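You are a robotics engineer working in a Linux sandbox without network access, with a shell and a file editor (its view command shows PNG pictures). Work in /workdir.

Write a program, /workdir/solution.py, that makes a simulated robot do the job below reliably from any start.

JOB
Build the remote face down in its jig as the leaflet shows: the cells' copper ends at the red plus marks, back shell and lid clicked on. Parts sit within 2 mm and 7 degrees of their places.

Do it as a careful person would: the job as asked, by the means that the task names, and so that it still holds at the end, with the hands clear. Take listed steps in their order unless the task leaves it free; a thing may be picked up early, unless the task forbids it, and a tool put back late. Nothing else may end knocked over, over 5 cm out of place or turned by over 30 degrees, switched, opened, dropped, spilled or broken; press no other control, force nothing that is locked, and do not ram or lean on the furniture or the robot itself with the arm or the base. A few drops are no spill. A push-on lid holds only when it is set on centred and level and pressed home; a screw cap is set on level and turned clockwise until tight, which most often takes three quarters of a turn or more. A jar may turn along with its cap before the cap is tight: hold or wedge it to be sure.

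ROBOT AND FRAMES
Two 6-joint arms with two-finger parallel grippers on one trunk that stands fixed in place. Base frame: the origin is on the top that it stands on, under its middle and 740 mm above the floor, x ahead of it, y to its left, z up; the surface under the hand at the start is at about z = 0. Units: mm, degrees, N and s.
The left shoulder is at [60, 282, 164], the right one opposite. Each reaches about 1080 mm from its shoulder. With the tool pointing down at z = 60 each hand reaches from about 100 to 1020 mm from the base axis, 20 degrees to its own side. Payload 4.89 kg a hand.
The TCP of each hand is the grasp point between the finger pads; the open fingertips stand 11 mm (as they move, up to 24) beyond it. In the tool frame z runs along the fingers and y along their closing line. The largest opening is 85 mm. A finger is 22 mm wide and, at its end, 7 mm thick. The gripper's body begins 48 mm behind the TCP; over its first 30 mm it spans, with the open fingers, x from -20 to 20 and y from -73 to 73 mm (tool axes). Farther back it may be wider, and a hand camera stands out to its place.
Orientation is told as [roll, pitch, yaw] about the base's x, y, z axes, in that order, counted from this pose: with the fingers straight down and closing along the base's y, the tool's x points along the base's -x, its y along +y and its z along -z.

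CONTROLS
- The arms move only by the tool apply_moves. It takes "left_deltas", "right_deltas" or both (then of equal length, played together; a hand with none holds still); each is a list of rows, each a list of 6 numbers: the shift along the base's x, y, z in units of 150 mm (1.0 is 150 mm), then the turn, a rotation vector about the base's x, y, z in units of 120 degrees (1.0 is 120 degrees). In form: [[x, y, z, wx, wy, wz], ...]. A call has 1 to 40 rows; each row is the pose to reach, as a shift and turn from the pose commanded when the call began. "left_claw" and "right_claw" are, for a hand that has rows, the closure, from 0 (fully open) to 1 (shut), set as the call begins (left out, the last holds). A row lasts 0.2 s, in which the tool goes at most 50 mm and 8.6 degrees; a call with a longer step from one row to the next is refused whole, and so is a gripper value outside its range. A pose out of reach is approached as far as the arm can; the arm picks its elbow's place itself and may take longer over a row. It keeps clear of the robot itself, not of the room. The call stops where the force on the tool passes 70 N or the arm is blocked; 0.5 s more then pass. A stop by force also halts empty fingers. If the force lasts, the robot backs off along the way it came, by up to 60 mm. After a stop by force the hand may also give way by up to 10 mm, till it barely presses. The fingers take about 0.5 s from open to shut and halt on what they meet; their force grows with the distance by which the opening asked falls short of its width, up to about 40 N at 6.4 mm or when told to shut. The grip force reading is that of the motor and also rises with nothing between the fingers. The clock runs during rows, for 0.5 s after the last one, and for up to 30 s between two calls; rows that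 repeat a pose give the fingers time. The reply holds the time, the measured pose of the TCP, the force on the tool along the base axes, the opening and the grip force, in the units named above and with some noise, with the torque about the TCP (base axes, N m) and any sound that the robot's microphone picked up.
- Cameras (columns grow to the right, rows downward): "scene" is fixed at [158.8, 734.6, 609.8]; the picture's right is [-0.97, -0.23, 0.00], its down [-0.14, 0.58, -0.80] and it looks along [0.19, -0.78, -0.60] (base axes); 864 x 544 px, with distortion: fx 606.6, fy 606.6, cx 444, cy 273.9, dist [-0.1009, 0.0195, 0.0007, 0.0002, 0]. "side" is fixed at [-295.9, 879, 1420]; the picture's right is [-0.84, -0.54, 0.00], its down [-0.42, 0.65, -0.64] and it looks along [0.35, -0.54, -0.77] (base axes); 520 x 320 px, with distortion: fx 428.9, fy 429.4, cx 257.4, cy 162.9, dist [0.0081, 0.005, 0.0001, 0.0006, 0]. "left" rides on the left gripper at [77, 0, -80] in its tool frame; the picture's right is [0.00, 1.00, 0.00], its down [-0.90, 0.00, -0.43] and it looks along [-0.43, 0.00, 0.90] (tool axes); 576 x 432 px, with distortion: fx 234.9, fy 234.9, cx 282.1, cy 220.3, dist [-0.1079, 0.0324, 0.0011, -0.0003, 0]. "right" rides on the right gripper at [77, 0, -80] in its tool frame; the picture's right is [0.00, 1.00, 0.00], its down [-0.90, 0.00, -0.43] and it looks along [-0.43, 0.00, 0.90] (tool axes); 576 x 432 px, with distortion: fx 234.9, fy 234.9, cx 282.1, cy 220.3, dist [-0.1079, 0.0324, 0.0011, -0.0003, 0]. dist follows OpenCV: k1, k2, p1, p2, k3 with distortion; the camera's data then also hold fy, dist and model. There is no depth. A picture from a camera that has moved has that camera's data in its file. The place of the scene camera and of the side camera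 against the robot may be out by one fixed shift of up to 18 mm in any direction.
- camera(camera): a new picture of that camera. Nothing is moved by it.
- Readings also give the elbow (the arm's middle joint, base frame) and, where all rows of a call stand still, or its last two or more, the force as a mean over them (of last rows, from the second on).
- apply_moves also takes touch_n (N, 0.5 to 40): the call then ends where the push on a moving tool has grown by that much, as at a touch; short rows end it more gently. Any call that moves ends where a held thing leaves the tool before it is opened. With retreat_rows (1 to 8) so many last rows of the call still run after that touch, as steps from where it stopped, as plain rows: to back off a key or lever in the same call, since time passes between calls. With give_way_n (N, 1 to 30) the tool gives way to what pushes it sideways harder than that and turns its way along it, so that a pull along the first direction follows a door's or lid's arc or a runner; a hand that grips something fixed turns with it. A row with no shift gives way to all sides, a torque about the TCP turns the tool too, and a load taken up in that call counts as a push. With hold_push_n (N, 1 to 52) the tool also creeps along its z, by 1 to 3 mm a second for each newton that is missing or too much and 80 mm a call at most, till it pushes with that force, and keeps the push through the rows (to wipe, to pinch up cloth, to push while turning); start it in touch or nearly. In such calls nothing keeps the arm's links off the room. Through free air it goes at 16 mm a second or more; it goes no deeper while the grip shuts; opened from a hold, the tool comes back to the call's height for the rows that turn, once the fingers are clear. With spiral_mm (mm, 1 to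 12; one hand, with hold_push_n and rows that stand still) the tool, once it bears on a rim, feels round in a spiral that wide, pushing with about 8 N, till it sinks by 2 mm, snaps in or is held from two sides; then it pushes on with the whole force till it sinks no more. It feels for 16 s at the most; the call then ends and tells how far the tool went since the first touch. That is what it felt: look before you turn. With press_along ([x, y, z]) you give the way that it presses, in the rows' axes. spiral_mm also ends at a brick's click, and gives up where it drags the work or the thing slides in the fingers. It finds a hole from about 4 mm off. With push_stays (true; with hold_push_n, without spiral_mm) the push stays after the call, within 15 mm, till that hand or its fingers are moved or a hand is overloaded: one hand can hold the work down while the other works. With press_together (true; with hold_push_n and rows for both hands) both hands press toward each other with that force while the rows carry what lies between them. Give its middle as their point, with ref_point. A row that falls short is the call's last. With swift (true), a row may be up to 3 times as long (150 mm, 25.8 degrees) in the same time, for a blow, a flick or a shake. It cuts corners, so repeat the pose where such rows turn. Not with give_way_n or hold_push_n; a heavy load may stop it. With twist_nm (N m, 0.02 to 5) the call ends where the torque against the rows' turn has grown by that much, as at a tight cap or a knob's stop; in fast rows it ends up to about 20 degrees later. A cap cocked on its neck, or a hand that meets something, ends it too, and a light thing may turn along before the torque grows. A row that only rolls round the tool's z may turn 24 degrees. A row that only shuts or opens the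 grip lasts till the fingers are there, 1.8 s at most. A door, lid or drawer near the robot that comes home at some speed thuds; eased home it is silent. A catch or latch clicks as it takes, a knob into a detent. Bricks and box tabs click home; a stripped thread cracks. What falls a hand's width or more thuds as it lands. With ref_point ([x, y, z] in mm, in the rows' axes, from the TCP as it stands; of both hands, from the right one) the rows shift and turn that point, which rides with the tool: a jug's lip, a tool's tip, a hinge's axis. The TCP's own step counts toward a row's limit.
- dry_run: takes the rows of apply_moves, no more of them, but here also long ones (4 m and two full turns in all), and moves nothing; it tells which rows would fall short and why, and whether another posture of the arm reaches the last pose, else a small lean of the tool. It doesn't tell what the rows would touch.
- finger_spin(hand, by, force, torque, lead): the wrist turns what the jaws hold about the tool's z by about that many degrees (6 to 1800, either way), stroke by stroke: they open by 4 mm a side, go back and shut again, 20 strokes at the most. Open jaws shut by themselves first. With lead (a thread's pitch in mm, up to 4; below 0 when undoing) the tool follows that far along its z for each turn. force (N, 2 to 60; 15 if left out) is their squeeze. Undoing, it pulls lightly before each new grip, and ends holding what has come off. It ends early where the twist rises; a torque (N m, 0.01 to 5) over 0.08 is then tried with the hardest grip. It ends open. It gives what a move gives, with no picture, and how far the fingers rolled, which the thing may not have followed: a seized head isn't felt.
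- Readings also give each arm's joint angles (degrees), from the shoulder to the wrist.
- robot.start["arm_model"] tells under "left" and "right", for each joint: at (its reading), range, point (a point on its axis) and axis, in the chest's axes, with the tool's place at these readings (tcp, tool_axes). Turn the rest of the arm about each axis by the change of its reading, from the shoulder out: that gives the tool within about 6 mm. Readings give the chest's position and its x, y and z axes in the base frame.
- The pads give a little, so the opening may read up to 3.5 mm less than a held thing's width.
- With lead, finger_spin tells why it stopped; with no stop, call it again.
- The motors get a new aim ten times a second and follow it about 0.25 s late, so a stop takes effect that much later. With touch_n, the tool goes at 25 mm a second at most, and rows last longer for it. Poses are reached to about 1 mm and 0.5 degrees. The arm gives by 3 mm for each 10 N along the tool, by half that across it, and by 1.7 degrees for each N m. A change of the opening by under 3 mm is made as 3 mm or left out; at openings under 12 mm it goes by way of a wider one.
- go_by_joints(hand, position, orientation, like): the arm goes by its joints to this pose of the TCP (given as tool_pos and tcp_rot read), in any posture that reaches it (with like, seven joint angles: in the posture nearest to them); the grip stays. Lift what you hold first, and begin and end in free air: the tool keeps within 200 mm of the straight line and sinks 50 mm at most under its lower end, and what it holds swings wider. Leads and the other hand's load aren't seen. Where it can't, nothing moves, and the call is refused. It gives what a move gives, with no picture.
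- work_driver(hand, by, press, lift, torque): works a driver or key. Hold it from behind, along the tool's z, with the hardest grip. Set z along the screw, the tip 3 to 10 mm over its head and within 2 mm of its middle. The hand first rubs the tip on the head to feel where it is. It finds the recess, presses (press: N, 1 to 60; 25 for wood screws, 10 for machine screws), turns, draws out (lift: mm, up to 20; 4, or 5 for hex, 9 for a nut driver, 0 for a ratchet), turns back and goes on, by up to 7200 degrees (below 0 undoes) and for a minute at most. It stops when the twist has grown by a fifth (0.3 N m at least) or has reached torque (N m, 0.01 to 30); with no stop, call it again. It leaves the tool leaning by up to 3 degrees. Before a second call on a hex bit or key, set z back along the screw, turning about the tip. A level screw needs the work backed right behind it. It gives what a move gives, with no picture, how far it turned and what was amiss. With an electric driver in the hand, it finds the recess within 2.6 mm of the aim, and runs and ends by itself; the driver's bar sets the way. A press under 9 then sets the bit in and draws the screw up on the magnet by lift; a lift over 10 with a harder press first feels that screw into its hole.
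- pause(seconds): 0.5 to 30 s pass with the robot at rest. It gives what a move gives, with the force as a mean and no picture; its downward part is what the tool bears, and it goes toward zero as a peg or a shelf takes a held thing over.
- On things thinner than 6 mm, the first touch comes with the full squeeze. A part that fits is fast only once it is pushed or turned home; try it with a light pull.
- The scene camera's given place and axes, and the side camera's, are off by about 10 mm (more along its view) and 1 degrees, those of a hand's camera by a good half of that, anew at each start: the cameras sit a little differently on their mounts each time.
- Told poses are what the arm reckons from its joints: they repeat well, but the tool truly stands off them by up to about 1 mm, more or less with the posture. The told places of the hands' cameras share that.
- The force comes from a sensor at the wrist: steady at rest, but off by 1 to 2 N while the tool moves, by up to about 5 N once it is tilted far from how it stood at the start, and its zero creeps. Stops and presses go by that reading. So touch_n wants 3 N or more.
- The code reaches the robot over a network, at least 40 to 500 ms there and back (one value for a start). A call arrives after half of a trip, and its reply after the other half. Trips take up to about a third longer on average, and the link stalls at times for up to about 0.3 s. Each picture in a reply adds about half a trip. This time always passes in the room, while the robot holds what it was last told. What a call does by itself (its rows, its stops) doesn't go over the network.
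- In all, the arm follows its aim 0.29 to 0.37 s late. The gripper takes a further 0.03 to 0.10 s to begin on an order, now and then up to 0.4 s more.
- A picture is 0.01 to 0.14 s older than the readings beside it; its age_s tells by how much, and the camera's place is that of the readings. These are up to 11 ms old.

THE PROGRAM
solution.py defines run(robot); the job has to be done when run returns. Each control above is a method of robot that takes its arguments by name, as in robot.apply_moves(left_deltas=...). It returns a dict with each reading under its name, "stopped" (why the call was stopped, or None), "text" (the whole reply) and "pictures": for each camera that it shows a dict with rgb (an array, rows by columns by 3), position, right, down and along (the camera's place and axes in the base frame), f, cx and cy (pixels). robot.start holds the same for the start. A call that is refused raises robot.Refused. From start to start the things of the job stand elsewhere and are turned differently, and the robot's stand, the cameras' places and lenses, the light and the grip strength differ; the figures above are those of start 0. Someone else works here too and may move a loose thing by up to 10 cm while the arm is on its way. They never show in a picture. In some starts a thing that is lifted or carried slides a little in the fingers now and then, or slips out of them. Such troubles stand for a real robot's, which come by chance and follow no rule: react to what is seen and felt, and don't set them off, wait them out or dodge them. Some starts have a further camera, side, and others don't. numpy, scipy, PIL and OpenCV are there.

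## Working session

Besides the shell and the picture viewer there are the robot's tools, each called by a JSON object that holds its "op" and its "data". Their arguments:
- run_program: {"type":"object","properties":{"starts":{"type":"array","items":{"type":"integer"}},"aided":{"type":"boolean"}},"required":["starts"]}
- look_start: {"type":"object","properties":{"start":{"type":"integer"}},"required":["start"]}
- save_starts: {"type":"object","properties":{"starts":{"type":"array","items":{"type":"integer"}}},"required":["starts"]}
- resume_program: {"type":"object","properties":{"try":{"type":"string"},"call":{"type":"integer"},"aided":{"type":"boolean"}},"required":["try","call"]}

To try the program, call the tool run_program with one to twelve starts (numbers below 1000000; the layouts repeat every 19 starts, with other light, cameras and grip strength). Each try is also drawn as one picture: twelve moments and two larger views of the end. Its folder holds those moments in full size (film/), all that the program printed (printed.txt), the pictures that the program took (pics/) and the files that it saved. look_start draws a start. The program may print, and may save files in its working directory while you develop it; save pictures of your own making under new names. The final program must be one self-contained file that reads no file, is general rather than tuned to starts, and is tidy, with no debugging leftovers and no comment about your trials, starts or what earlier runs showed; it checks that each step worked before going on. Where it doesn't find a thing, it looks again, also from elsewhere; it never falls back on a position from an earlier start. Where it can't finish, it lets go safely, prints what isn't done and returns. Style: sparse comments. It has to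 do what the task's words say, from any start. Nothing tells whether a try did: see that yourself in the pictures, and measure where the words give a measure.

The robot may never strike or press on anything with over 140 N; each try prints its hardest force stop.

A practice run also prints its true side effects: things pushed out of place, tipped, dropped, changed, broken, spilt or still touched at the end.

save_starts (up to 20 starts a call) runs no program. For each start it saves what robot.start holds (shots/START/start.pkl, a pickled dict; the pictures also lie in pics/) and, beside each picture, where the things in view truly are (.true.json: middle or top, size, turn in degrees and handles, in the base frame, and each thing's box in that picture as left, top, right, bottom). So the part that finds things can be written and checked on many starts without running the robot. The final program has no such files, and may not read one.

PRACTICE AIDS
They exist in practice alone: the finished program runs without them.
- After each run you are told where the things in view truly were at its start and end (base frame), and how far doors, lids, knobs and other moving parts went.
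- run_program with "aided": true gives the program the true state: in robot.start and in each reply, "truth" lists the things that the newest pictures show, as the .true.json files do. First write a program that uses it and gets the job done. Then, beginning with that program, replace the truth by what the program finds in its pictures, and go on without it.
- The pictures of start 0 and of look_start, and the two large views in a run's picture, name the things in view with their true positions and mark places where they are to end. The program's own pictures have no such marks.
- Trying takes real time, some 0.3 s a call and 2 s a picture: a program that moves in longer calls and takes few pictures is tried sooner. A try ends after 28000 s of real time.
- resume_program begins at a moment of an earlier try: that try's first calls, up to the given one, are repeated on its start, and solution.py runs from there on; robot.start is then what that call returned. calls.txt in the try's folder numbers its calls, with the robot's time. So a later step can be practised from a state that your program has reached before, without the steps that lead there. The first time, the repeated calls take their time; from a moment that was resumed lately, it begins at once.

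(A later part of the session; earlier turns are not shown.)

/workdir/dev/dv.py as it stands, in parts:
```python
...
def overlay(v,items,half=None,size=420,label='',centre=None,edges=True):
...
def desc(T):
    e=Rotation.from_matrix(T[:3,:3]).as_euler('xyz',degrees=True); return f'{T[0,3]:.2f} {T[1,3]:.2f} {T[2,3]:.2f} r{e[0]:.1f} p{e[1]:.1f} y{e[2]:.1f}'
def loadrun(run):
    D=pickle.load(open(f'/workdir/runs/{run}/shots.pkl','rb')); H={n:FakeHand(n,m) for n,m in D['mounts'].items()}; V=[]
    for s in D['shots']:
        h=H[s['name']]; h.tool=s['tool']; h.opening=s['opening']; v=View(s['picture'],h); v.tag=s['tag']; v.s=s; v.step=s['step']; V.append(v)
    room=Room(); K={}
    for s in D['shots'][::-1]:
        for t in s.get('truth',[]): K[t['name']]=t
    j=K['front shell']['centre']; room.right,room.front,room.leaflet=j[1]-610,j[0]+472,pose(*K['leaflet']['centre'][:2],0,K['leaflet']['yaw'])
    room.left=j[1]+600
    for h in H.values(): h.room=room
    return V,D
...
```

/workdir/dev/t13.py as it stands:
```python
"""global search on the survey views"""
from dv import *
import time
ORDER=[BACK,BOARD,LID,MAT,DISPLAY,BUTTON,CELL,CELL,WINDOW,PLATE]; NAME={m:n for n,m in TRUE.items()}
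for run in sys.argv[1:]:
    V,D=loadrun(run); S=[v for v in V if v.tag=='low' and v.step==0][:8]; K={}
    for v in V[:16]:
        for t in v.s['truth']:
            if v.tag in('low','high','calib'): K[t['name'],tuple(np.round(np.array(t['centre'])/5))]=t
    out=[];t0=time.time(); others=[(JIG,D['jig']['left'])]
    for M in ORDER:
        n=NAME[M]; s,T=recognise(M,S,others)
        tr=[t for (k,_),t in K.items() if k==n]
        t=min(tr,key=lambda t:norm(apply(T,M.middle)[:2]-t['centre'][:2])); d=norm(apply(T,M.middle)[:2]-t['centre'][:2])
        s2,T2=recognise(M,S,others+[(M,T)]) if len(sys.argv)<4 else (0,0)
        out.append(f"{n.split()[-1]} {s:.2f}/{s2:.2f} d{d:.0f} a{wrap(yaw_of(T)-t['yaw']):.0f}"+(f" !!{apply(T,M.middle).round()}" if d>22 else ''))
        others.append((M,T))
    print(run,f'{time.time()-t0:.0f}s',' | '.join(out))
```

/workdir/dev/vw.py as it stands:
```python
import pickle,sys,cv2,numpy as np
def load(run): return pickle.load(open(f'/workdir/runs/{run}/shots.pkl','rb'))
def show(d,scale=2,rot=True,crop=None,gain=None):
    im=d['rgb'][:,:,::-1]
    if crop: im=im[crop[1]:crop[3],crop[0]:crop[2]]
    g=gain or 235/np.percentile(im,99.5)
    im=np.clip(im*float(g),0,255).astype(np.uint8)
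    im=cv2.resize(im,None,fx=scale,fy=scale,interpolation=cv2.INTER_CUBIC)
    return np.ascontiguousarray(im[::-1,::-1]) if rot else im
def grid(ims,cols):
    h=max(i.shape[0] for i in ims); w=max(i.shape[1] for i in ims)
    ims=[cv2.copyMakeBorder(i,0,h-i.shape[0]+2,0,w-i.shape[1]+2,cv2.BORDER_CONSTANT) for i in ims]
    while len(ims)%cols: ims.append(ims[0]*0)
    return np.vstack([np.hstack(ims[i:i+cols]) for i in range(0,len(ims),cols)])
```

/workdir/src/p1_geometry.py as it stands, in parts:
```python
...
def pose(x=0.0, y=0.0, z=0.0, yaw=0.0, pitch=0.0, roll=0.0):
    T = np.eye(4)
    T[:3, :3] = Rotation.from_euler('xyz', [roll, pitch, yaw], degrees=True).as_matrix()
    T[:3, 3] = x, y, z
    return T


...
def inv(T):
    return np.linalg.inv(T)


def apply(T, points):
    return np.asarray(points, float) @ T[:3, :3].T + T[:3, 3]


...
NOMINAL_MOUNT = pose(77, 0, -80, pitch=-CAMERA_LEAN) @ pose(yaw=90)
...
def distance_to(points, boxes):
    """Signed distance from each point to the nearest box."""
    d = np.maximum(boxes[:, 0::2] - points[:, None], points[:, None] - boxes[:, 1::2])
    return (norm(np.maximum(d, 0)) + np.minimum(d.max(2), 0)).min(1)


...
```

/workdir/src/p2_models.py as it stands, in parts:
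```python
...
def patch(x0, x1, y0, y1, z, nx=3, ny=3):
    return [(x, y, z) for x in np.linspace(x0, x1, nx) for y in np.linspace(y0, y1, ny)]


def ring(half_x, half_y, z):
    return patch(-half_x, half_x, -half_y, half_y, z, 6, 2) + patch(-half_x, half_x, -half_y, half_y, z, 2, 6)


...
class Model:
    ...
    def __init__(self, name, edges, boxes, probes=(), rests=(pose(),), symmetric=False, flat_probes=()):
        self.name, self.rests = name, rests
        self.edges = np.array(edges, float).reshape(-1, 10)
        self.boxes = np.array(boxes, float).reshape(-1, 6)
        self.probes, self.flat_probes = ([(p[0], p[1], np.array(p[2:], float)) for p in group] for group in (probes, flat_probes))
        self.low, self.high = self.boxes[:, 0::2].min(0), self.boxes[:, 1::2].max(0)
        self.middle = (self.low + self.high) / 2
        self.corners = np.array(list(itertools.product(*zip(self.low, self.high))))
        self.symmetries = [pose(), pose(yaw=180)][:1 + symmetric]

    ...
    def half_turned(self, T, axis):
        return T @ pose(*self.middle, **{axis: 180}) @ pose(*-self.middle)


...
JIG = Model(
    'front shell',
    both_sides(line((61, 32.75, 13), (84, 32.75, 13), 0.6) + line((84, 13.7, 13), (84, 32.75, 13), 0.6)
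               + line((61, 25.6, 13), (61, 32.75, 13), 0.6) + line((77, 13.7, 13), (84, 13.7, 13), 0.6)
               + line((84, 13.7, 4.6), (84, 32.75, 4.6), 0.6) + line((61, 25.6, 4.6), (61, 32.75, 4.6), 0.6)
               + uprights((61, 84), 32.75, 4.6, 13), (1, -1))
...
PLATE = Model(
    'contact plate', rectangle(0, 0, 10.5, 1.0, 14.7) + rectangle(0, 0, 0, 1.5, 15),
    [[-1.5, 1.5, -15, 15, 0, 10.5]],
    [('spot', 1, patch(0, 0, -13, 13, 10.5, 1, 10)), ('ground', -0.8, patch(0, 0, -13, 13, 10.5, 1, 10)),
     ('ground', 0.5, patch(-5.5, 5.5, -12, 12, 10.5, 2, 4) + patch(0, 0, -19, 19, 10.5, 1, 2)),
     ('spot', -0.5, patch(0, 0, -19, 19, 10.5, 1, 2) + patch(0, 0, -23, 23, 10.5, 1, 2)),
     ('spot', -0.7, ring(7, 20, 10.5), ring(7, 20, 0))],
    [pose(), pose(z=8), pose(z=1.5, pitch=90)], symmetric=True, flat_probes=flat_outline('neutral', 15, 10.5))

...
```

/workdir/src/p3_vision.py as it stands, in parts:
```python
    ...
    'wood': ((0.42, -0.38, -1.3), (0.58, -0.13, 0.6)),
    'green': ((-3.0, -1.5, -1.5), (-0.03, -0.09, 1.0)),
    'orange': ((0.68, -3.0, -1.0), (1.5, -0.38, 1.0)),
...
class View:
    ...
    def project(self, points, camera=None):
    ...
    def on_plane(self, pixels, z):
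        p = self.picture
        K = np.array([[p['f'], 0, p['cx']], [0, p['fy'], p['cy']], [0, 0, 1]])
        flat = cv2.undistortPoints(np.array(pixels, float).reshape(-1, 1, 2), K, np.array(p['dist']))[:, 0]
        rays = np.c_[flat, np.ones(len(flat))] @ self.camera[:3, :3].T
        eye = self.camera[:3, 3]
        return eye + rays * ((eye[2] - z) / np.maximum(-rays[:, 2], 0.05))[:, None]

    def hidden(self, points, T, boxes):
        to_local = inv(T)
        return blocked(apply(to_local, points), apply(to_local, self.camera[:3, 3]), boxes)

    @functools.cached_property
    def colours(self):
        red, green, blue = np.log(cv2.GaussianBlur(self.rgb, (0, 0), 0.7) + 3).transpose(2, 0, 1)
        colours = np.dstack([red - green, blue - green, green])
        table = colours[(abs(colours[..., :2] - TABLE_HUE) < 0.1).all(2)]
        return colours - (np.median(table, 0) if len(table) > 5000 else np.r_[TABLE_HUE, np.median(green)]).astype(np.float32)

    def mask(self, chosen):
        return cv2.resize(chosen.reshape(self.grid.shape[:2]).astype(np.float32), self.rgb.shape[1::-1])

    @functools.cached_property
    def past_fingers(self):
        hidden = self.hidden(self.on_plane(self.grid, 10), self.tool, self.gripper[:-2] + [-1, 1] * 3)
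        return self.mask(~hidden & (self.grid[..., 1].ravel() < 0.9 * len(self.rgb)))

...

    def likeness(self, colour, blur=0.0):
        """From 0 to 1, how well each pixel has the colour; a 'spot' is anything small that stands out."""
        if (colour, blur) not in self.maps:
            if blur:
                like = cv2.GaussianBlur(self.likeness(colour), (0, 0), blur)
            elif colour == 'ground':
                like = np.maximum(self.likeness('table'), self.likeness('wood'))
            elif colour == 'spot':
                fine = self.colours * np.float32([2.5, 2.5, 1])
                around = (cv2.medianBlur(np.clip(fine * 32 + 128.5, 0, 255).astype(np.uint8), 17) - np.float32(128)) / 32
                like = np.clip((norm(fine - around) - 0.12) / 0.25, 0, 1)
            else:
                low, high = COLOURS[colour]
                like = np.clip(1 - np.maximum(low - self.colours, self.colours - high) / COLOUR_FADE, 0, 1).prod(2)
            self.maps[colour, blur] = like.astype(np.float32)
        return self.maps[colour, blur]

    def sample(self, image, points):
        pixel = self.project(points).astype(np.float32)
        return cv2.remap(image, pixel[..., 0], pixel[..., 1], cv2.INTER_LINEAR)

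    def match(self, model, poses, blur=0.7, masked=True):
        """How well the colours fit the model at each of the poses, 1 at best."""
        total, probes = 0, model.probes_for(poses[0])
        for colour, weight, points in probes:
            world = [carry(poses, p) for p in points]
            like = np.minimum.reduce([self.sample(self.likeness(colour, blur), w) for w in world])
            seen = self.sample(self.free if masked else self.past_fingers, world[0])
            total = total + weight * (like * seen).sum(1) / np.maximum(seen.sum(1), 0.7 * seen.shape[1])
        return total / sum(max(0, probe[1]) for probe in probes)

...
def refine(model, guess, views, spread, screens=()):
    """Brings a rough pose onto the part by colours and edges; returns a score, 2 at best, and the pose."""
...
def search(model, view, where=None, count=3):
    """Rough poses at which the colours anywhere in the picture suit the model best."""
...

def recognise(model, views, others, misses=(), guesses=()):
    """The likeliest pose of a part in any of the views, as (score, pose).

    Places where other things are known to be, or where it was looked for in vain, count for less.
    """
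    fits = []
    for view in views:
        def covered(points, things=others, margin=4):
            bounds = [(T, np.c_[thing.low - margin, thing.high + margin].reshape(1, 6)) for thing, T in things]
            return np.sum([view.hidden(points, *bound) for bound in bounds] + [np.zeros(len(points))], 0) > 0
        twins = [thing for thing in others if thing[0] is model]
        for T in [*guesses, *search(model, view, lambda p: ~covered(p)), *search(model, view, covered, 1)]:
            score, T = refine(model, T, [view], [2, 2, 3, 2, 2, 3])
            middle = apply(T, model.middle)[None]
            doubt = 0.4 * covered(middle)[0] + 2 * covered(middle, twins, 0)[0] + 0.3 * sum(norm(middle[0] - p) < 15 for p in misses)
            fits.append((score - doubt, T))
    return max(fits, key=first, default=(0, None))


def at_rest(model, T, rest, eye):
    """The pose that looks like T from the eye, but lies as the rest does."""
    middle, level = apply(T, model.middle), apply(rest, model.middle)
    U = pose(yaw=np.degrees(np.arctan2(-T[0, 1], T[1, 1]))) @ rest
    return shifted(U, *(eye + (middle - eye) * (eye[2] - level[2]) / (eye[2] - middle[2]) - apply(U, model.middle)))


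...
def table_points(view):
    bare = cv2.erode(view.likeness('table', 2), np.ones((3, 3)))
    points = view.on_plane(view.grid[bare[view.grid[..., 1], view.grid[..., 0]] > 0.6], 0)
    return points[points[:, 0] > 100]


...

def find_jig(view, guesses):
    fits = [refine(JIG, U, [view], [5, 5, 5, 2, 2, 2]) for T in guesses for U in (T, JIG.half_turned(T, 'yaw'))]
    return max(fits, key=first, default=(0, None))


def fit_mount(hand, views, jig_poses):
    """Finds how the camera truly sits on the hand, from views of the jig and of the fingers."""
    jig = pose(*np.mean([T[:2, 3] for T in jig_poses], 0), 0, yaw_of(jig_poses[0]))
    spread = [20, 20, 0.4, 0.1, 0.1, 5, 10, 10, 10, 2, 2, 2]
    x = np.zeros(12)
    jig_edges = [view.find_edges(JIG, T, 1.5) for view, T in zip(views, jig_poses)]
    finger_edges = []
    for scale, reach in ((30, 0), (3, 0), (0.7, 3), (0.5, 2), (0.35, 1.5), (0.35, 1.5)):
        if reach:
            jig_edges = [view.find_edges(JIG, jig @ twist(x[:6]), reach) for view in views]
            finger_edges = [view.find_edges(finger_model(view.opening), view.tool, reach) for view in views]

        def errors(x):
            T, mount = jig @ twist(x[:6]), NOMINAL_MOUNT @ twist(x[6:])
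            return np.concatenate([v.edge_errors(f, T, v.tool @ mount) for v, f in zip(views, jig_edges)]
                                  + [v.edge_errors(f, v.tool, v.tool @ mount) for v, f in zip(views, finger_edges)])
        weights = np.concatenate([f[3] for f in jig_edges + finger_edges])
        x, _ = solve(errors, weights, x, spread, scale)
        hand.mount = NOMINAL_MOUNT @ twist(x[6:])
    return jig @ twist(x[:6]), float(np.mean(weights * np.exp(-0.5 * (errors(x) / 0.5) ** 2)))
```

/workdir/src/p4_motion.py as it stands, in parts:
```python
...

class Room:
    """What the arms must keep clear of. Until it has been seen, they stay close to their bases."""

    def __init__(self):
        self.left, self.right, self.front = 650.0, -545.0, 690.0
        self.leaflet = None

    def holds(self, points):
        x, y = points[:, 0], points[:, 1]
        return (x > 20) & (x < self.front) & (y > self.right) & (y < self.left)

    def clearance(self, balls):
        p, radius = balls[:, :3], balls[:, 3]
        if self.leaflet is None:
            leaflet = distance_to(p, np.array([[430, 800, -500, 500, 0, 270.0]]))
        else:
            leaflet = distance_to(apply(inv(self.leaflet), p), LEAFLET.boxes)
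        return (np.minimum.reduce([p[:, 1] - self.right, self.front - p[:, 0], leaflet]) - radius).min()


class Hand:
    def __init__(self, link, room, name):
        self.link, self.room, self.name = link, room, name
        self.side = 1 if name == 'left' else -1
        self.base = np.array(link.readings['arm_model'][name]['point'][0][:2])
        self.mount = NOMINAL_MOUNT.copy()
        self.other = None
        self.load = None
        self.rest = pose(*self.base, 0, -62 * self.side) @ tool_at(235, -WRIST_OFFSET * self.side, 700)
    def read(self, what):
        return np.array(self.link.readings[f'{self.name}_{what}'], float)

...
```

View /workdir/tmp/a.png

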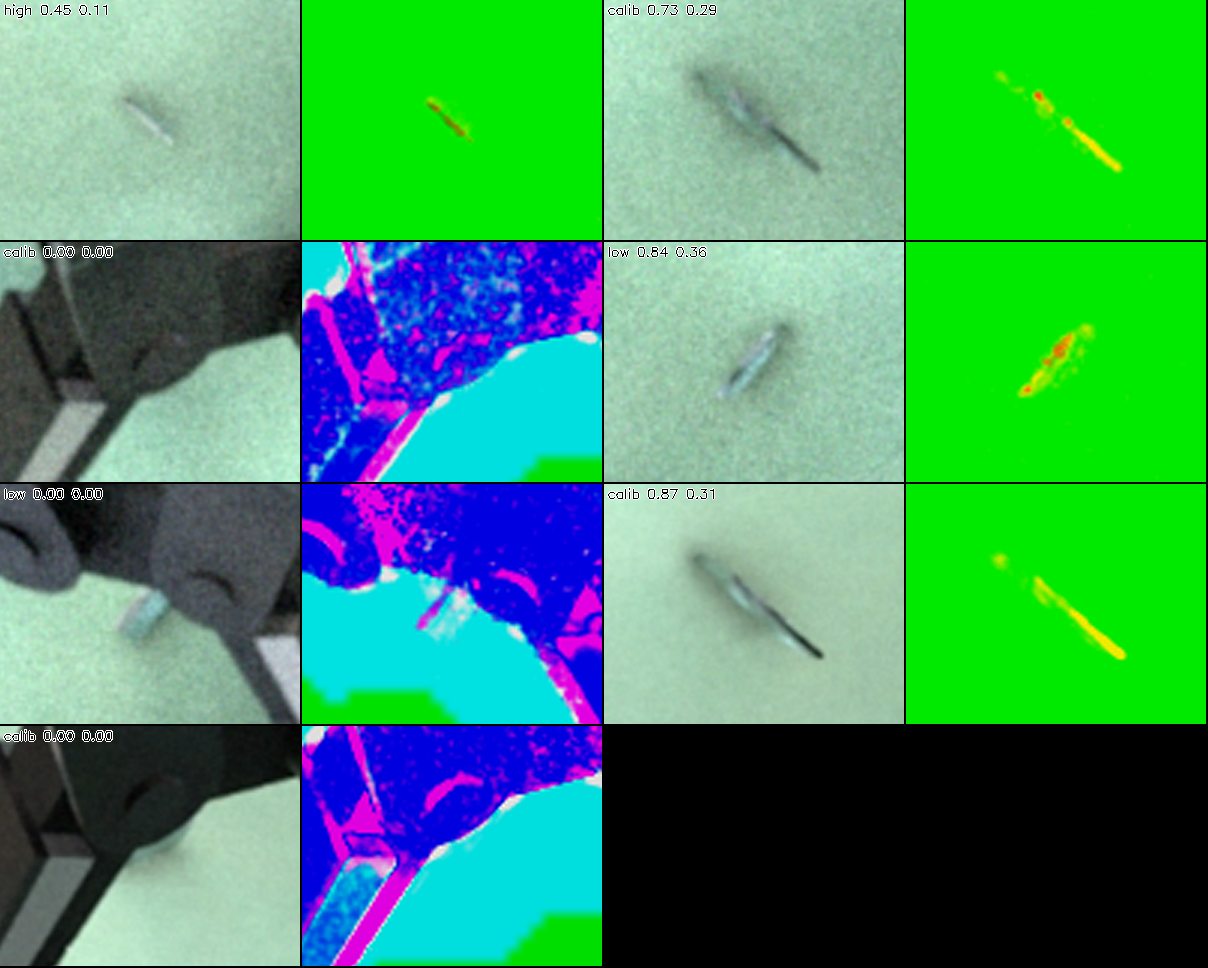

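```bash
cd /workdir && python - <<'E'
p='src/p2_models.py'; s=open(p).read()
old=s[s.index("    [('spot', 1, patch(0, 0, -13, 13"):s.index("    [pose(), pose(z=8), pose(z=1.5")]
new='''    [('spot', 1, patch(0, 0, -13, 13, 10.5, 1, 10)), ('ground', -0.2, patch(0, 0, -13, 13, 10.5, 1, 10)),
     ('ground', 0.6, patch(-5.5, 5.5, -12, 12, 10.5, 2, 4) + patch(0, 0, -19, 19, 10.5, 1, 2)),
     ('spot', -0.5, patch(0, 0, -19, 19, 10.5, 1, 2) + patch(0, 0, -23, 23, 10.5, 1, 2)),
     ('spot', -1, ring(7, 20, 10.5), ring(7, 20, 0))],
'''
open(p,'w').write(s.replace(old,new))
p='src/p3_vision.py'; s=open(p).read()
old=s[s.index("def recognise("):s.index("def at_rest")]
new='''def recognise(model, views, doubts, guesses=()):
    """The likeliest pose of a part in any of the views, as (score, pose).

    Each doubt is (model, pose, penalty): something else is there, or the part was looked for there in vain.
    """
    fits = []
    for view in views:
        def penalty(points):
            return sum(cost * view.hidden(points, T, other.bounds) for other, T, cost in doubts) + np.zeros(len(points))
        for T in [*guesses, *search(model, view, lambda p: penalty(p) == 0), *search(model, view, lambda p: penalty(p) > 0, 1)]:
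            score, T = refine(model, T, [view], [2, 2, 3, 2, 2, 3])
            fits.append((score - penalty(apply(T, model.middle)[None])[0], T))
    return max(fits, key=first, default=(0, None))


'''
open(p,'w').write(s.replace(old,new))
p='src/p2_models.py'; s=open(p).read()
s=s.replace("        self.corners = np","        self.bounds = np.c_[self.low - 3, self.high + 3].reshape(1, 6)\n        self.corners = np")
open(p,'w').write(s)
E
cd dev; sed -i "s/others=\[(JIG,D\['jig'\]\['left'\])\]/others=[(JIG,D['jig']['left'],.4)]/; s/others+\[(M,T)\]/others+[(M,T,2)]/; s/others.append((M,T))/others.append((M,T,.8))/; s/{s2:.2f} d/{s2:.2f}{apply(T2,M.middle).round() if s2>1 else ''} d/" t13.py
sed -i "s/if s2>1 else ''}/if s2>1 else str()}/" t13.py
(python t13.py 013_start9 & python t13.py 013_start12; wait)
```

```text
013_start12 67s shell 1.71/1.13[ 279. -109.   22.] d1 a-0 | board 1.71/-0.29 d1 a0 | lid 1.69/-0.35 d1 a-0 | mat 1.83/0.78 d0 a-180 | display 1.72/-0.36 d2 a1 | button 1.65/1.03[ 310. -416.   -4.] d2 a-180 | cell 1.50/1.46[ 326. -320.    9.] d0 a0 | cell 1.46/1.39[ 325. -324.   18.] d3 a-1 | window 1.70/1.30[330.  52.  14.] d1 a55 | plate 1.29/1.21[ 171. -269.    9.] d170 a124 !![ 337. -248.   16.]
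013_start9 76s shell 1.85/1.10[279. -57.  22.] d0 a-1 | board 1.73/-0.27 d1 a0 | lid 1.87/-0.13 d1 a0 | mat 1.76/0.76 d1 a-180 | display 1.74/0.79 d3 a1 | button 1.81/1.08[ 354. -393.   -1.] d1 a-180 | cell 1.56/1.54[ 245. -317.   17.] d8 a3 | cell 1.54/1.38[ 273. -409.    6.] d1 a-0 | window 1.46/1.01[306. 394.  13.] d1 a154 | plate 1.75/1.32[ 351. -386.   13.] d1 a-0
```

```bash
cd /workdir/dev && cat > t20.py <<'E'
from dv import *
V,D=loadrun('013_start12'); ims=[]
for v in V[:16]:
  for T0 in [pose(337,-248,10.8,-8)]:
    c=v.project(T0[:3,3])
    if not(10<c[0]<566 and 10<c[1]<420) or v.sample(v.free,T0[None,None,:3,3])<.9: continue
    s,T=max([refine(PLATE,T0@pose(yaw=a),[v],[3,3,2,1,1,8]) for a in (0,90)],key=first)
    ims.append(overlay(v,[(PLATE,T)],50,300,f"{v.tag} {s:.2f} {v.match(PLATE,T[None])[0]:.2f}",edges=False))
    print(v.tag,[round(float(np.minimum.reduce([v.sample(v.likeness(c,.7),apply(T,p)[None]) for p in P]).mean()),2) for c,w,P in PLATE.probes],desc(T),np.median(v.sample(v.colours,apply(T,PLATE.probes[0][2][0])[None])[0],0))
    rgb=v.rgb; v.rgb=np.dstack([v.likeness('spot'),v.likeness('ground'),1-v.free])*255
    ims.append(overlay(v,[(PLATE,T)],50,300,'',edges=False)); v.rgb=rgb
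cv2.imwrite('../tmp/a.png',grid(ims,4))
E
python t20.py
```

```text
high [0.21, 1.0, 1.0, 0.0, 0.0] 334.63 -250.62 6.75 r0.3 p-0.3 y80.7 [ 0.48 -0.22 -0.05]
calib [0.81, 0.47, 0.84, 0.12, 0.01] 333.63 -245.65 5.91 r-0.5 p2.5 y90.0 [ 0.55 -0.49 -1.05]
calib [0.75, 0.86, 0.86, 0.09, 0.02] 329.57 -239.72 6.04 r-0.5 p-0.5 y80.9 [ 0.53 -0.38 -0.57]
low [0.8, 1.0, 1.0, 0.0, 0.0] 336.11 -248.61 9.87 r0.7 p2.6 y81.1 [ 0.51 -0.29 -0.5 ]
low [0.98, 0.74, 1.0, 0.0, 0.0] 337.17 -251.88 6.60 r1.1 p-1.2 y82.9 [ 0.54 -0.41 -0.75]
calib [0.99, 0.02, 0.61, 0.16, 0.0] 335.33 -245.35 5.65 r-0.5 p2.5 y81.8 [ 0.73 -0.88 -1.17]
calib [0.74, 0.43, 0.85, 0.16, 0.01] 332.80 -240.00 6.65 r-1.3 p-1.3 y85.8 [ 0.6  -0.49 -0.49]
```

View /workdir/tmp/a.png

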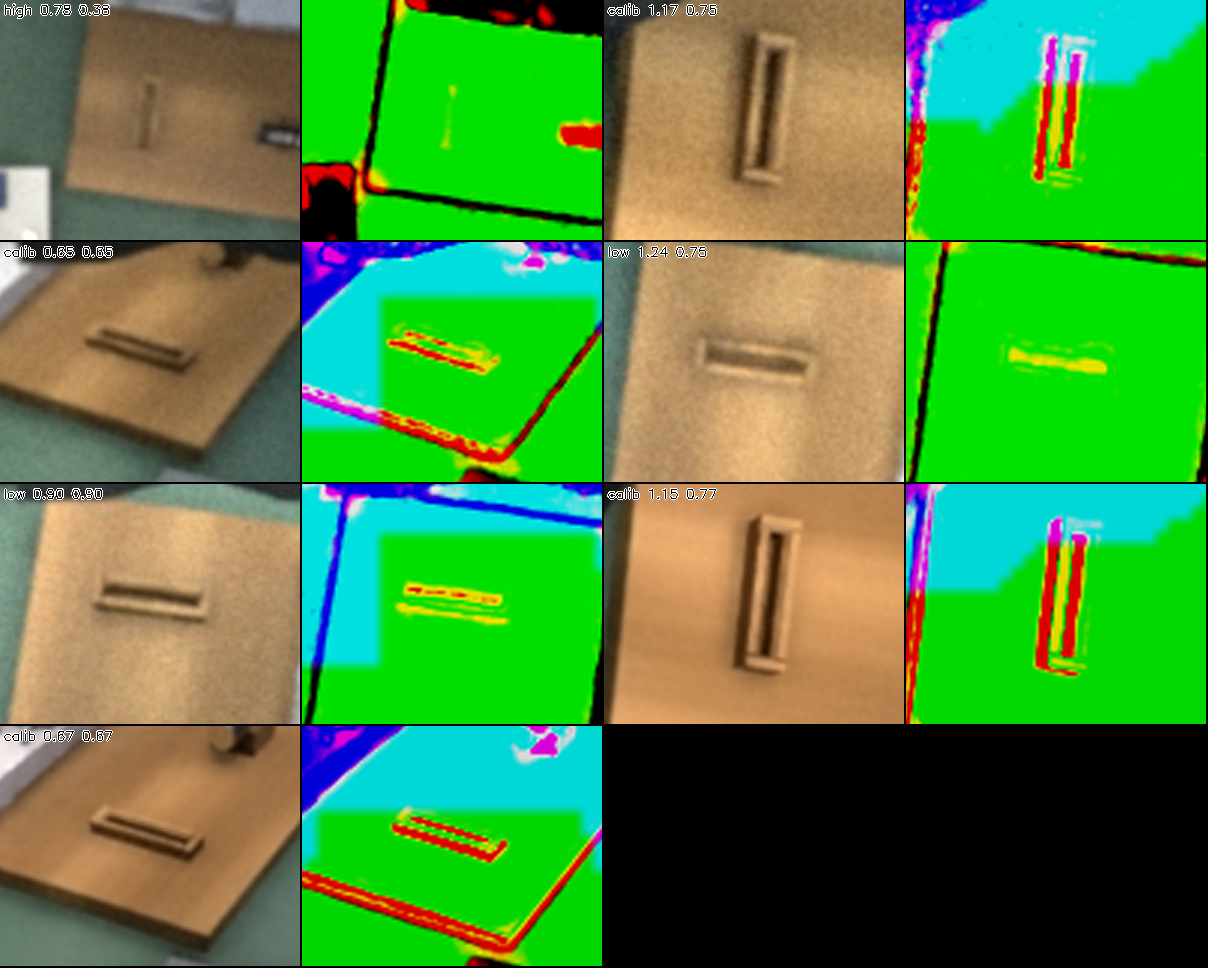

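```bash
cd /workdir && python - <<'E'
p='src/p2_models.py'; s=open(p).read()
s=s.replace("('ground', -0.2, patch(0, 0, -13, 13, 10.5, 1, 10)),","('ground', -0.2, patch(0, 0, -13, 13, 10.5, 1, 10)),\n     ('brown', -0.8, patch(0, 0, -13, 13, 10.5, 1, 10)),")
open(p,'w').write(s)
p='src/p3_vision.py'; s=open(p).read()
s=s.replace("    'green': (","    'brown': ((0.42, -1.5, -3.0), (1.2, -0.17, 0.6)),\n    'green': (")
old=s[s.index("def recognise("):s.index("def at_rest")]
new='''def recognise(model, views, doubts, guesses=()):
    """The likeliest pose of a part in any of the views, as (score, pose, view).

    Each doubt is (model, pose, penalty): something else is there, or the part was looked for there in vain.
    """
    fits = []
    for view in views:
        def penalty(points):
            return sum(cost * view.hidden(points, T, other.bounds) for other, T, cost in doubts) + np.zeros(len(points))
        for T in [*guesses, *search(model, view, lambda p: penalty(p) == 0), *search(model, view, lambda p: penalty(p) > 0, 1)]:
            score, T = refine(model, T, [view], [2, 2, 3, 2, 2, 3])
            fits.append((score - penalty(apply(T, model.middle)[None])[0], T, view))
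    return max(fits, key=first, default=(0, None, None))


'''
s=s.replace(old,new)
s=s.replace('''    def match(self, model''','''    def shows(self, model, T):
        return self.sample(self.free, apply(T, model.corners)[None]).min() > 0.5

    def match(self, model''')
old=s[s.index("    @functools.cached_property\n    def free"):s.index("    def likeness")]
new='''    @functools.cached_property
    def free(self):
        """Where the picture shows the bench, and neither the fingers nor the leaflet or a wall."""
        room, ground = self.hand.room, self.on_plane(self.grid, 10)
        return self.past_fingers * self.mask(room.holds(ground) & ~self.hidden(ground, room.leaflet, room.leaflet_boxes + [-8, 8, -5, 0, 0, 0]))

'''
s=s.replace(old,new)
old=s[s.index("def find_jig"):s.index("def fit_mount")]
new='''def find_jig(view):
    fits = [refine(JIG, U, [view], [5, 5, 5, 2, 2, 2]) for T in search(JIG, view) for U in (T, JIG.half_turned(T, 'yaw'))]
    return max(fits, key=first, default=(0, None))


'''
s=s.replace(old,new)
open(p,'w').write(s)

p='src/p4_motion.py'; s=open(p).read()
old=s[s.index("class Room:"):s.index("class Hand:")]
new='''class Room:
    """What the arms must keep clear of. Until it has been seen, they stay close to their bases."""

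    def __init__(self):
        self.left, self.right, self.front = 500.0, -520.0, 600.0
        self.leaflet, self.leaflet_boxes = pose(), np.array([[430, 800, -500, 500, 0, 270.0]])

    def widen(self, view):
        x, y, _ = table_points(view).T
        if len(x) > 500:
            self.left, self.right = max(self.left, np.sort(y)[-5]), min(self.right, np.sort(y)[5])
            self.front = max(self.front, np.sort(x)[-5])

    def holds(self, points):
        x, y = points[:, 0], points[:, 1]
        return (x > 20) & (x < self.front) & (y > self.right) & (y < self.left)

    def clearance(self, balls):
        p, radius = balls[:, :3], balls[:, 3]
        leaflet = distance_to(apply(inv(self.leaflet), p), self.leaflet_boxes)
        return (np.minimum.reduce([p[:, 1] - self.right, self.front - p[:, 0], leaflet]) - radius).min()


'''
open(p,'w').write(s.replace(old,new))
E
cd dev; sed -i 's/    room.left=j\[1\]+600/    room.left=j[1]+600; room.leaflet_boxes=LEAFLET.boxes/' dv.py
cat > t21.py <<'E'
from dv import *
for run in sys.argv[1:]:
    V,D=loadrun(run); r=V[0].hand.room; out=[]
    for v in V[:16]:
        if v.tag in('high','low'):
            if v.tag=='high': m=v.hand.mount; v.hand.mount=NOMINAL_MOUNT
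            R=Room(); R.widen(v); out.append(f'{v.tag[0]}({R.left-r.left:.0f},{R.right-r.right:.0f},{R.front-r.front:.0f})')
            if v.tag=='high':
                v.hand.room=R; s,T=find_jig(v); out.append(f'[{s:.2f} {desc(T)}]'); v.hand.mount=m; v.hand.room=r
    print(run,*out)
E
python t21.py 013_start9 013_start12 011_start0 011_start7 011_start10 011_start13
```

```text
013_start9 h(-55,4,-91) [1.65 276.19 -41.10 2.21 r-0.3 p0.1 y-90.4] l(-55,135,-150) l(-55,135,-124) l(-55,31,-117) h(1,135,-86) [1.71 271.48 -46.46 -6.43 r-0.6 p-0.2 y-90.3] l(-55,135,-117) l(-55,135,-104) l(10,135,-104)
013_start12 h(-5,-4,-95) [1.38 276.69 -103.88 -0.20 r-0.7 p-0.6 y-89.7] l(-5,185,-150) l(-5,185,-122) l(-5,78,-121) h(15,185,-90) [1.64 282.56 -94.21 5.40 r0.4 p-0.0 y-89.5] l(-5,185,-150) l(-5,185,-107) l(8,185,-108)
011_start0 h(-2,135,-90) [1.58 274.24 -45.49 -5.79 r-0.6 p0.2 y-90.0] l(-55,135,-150) l(7,135,-150) h(-55,8,-93) [1.73 275.43 -33.52 14.78 r-0.1 p1.3 y-90.3] l(-55,135,-150) l(-55,18,-150)
011_start7 h(7,135,-90) [1.72 278.59 -44.58 -7.43 r-0.1 p-0.1 y-89.8] l(-55,135,-150) l(7,135,-150) h(-55,7,-90) [1.64 274.07 -44.39 -7.50 r0.2 p-0.4 y-89.5] l(-55,135,-150) l(-55,28,-150)
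011_start10 h(6,135,-92) [1.75 279.54 -49.85 2.07 r-0.3 p-0.7 y-89.4] l(-55,135,-150) l(8,135,-150) h(-55,4,-93) [1.43 277.83 -42.28 4.35 r-0.1 p-0.0 y-89.4] l(-55,135,-150) l(-55,26,-150)
011_start13 h(14,85,-38) [1.83 219.90 13.43 -7.94 r-0.5 p0.5 y-90.1] l(-105,85,-100) l(9,85,-100) h(-105,10,-40) [1.69 238.98 10.07 -6.58 r0.4 p0.2 y-90.5] l(-105,85,-100) l(-105,3,-100)
```

```bash
cd /workdir && grep -E "==|press|down|grip" runs/011_start13/log.txt | cut -c1-170; tail -30 runs/013_start12/log.txt | cut -c1-200
```

```text
[30] == display (wall 145s, 1373)
[38] grip [ 0.28  0.12 -0.49  0.3   0.1  -0.09] 33.90 20.1 [0.2 0.  0.5]
[47] down False [-0.56 -0.01  5.    0.09  0.12 -0.3 ] [0.3 0.2 0.2]
[54] press True 0.50 [0.5 0.2 0.7]
[57] pressed [ 0.42 -0.54  1.32  0.04  0.47  0.29] 0.65
[57] == power button (wall 248s, 1475)
[65] grip [-0.14 -0.25 -0.29  0.2   0.1   0.13] 28.10 20.2 [ 0.1 -0.1  0.3]
[74] down False [ 0.19  0.21  0.31 -0.06  0.06 -0.1 ] [0.2 0.1 0.3]
[81] press True 0.16 [0.2 0.3 1. ]
[84] pressed [ 0.11  0.69 -0.24 -0.13 -1.37 -0.04] 0.97
[84] == key mat (wall 348s, 1576)
[92] grip [ 0.26 -0.28 -0.71 -0.1  -0.1   0.22] 38.00 20.2 [0.2 0.1 0.2]
[101] down False [-0.48 -0.03  6.68  0.06  0.18 -0.04] [0.1 0.1 0.3]
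[108] press True -0.39 [0.4 0.3 1. ]
[111] pressed [ 0.32  0.28  0.1   0.63 -0.63 -0.5 ] 0.88
[111] == red window (wall 454s, 1682)
[119] grip [ 0.29  0.47 -0.32  0.3  -0.1   0.04] 4.30 32.7 [ 0.6 -0.1  0.9]
[128] down True [ 0.02 -0.06  2.81  0.23 -0.21  0.14] [0.8 0.7 0.9]
[135] press True -0.23 [0.6 0.6 1.4]
[138] pressed [-0.47  0.07 -0.11 -0.37  0.42  0.  ] 0.60
[138] == circuit board (wall 605s, 1833)
[146] grip [ 0.08 -0.72  0.59 -0.   -0.2  -0.09] 11.90 35.6 [0.5 0.2 0.4]
[155] down True [-0.31  0.26  3.19  0.15 -0.11 -0.11] [0.4 0.  0.1]
[162] press True 0.11 [0.3 0.3 0.7]
[165] pressed [ 0.17  0.54  0.9  -0.07 -0.16  0.51] 0.84
[165] == back shell (wall 729s, 1957)
[173] grip [-0.1  -0.33 -0.43 -0.2  -0.3  -0.32] 50.50 35.3 [0.5 0.1 1. ]
[182] down True [-0.25 -0.23  1.57 -0.08  0.54 -0.14] [0.4 0.  1.4]
[189] press True 0.01 [-0.6  0.1  3.6]
[192] pressed [-0.61  0.26 -0.2   0.74  1.38 -0.11] 0.66
[192] == contact plate (wall 899s, 2126)
[200] grip [ 0.29  0.03  0.34  0.1  -0.   -0.07] 2.90 30.6 [0.1 0.8 0.7]
[209] down False [ 0.3   0.48 -0.84 -0.22 -0.1   0.04] [ 0.5 -0.3  1.8]
[216] press True -0.54 [0.6 0.2 1.7]
[219] pressed [-0.17  0.2   0.02 -0.23 -0.14 -0.08] 0.66
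[219] == cell (wall 1055s, 2282)
[228] grip [-0.15 -0.24  0.19  0.2   0.1   0.14] 9.90 22.9 [-0.1  0.7  1. ]
[236] down False [-0.36  0.42  0.24 -0.17 -0.    0.25] [-0.3  1.   2.2]
[243] press True -1.14 [0.  0.2 1.9]
[246] pressed [-0.12 -0.2  -0.97 -0.01  0.97  0.24] 0.55
[246] == cell (wall 1210s, 2438)
[255] grip [-0.31 -0.13  0.68  0.   -0.1   0.2 ] 9.90 19.4 [0.1 0.6 0.6]
[264] down False [ 0.09  0.04  2.32  0.07 -0.27  0.27] [0.  0.3 0.1]
[271] press True -1.05 [-0.3  0.2  1.8]
[274] pressed [-0.59  0.5  -0.05  0.02  0.18 -0.22] 0.64
[274] == battery lid (wall 1374s, 2601)
[282] grip [-0.63 -0.09 -0.65 -0.   -0.3  -0.16] 50.50 34.9 [-0.1  1.1  0.2]
[291] down False [-0.29  0.12  1.32  0.06  0.13 -0.07] [-0.7  1.5  4.1]
[298] press True 0.42 [-0.4  1.2  3. ]
[301] pressed [-0.14  0.75  2.62  0.05  0.83  0.14] 0.76
[302] == end (wall 1584s, 2811)
[102] KEY left joints allow a turn about the tool's z of [180.0, -160.0]
[102] KEY stopped in row 2 (left hand) the force on the tool changed by as much as was asked; the commanded pose now lies on the row's line, as far along as the tool got
[102] TEXT left joints allow a turn about the tool's z of: [180.0, -160.0]
[102] touched on the way down 11.06
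[103] KEY left_mean force [0.05, 1.22, 2.33]
[103] KEY right_mean force [-0.94, 0.07, -0.79]
[103] KEY left joints allow a turn about the tool's z of [180.0, -160.0]
[103] TEXT left_mean force: [0.05, 1.22, 2.33]
[103] TEXT right_mean force: [-0.94, 0.07, -0.79]
[103] TEXT left joints allow a turn about the tool's z of: [180.0, -160.0]
[103] grip [-0.94 -0.38 -9.52 -0.74  5.51 -0.17] 18.00 0.5 [0.2 1.7 2.7]
[103] TROUBLE the fingers did not get it
[104] KEY left_mean force [0.02, 0.79, 1.02]
[104] KEY right_mean force [-0.95, 0.08, -0.84]
[104] KEY left joints allow a turn about the tool's z of [180.0, -160.0]
[104] TEXT left_mean force: [0.02, 0.79, 1.02]
[104] TEXT right_mean force: [-0.95, 0.08, -0.84]
[104] TEXT left joints allow a turn about the tool's z of: [180.0, -160.0]
[105] KEY left joints allow a turn about the tool's z of [180.0, -160.0]
[105] TEXT left joints allow a turn about the tool's z of: [180.0, -160.0]
Traceback (most recent call last):
  File "solution.py", line 1102, in run
    else: globals().get('experiment', lambda j: j.run())(job)
          ~~~~~~~~~~~~~~~~~~~~~~~~~~~~~~~~~~~~~~~~~~~~~~^^^^^
  File "solution.py", line 1111, in experiment
    note('==', step.model.name); job.assemble(step); job.placed.append(step)
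                                 ~~~~~~~~~~~~^^^^^^
  File "solution.py", line 998, in assemble
    raise Stuck('it could not be put in')
<run_path>.Stuck: it could not be put in
```

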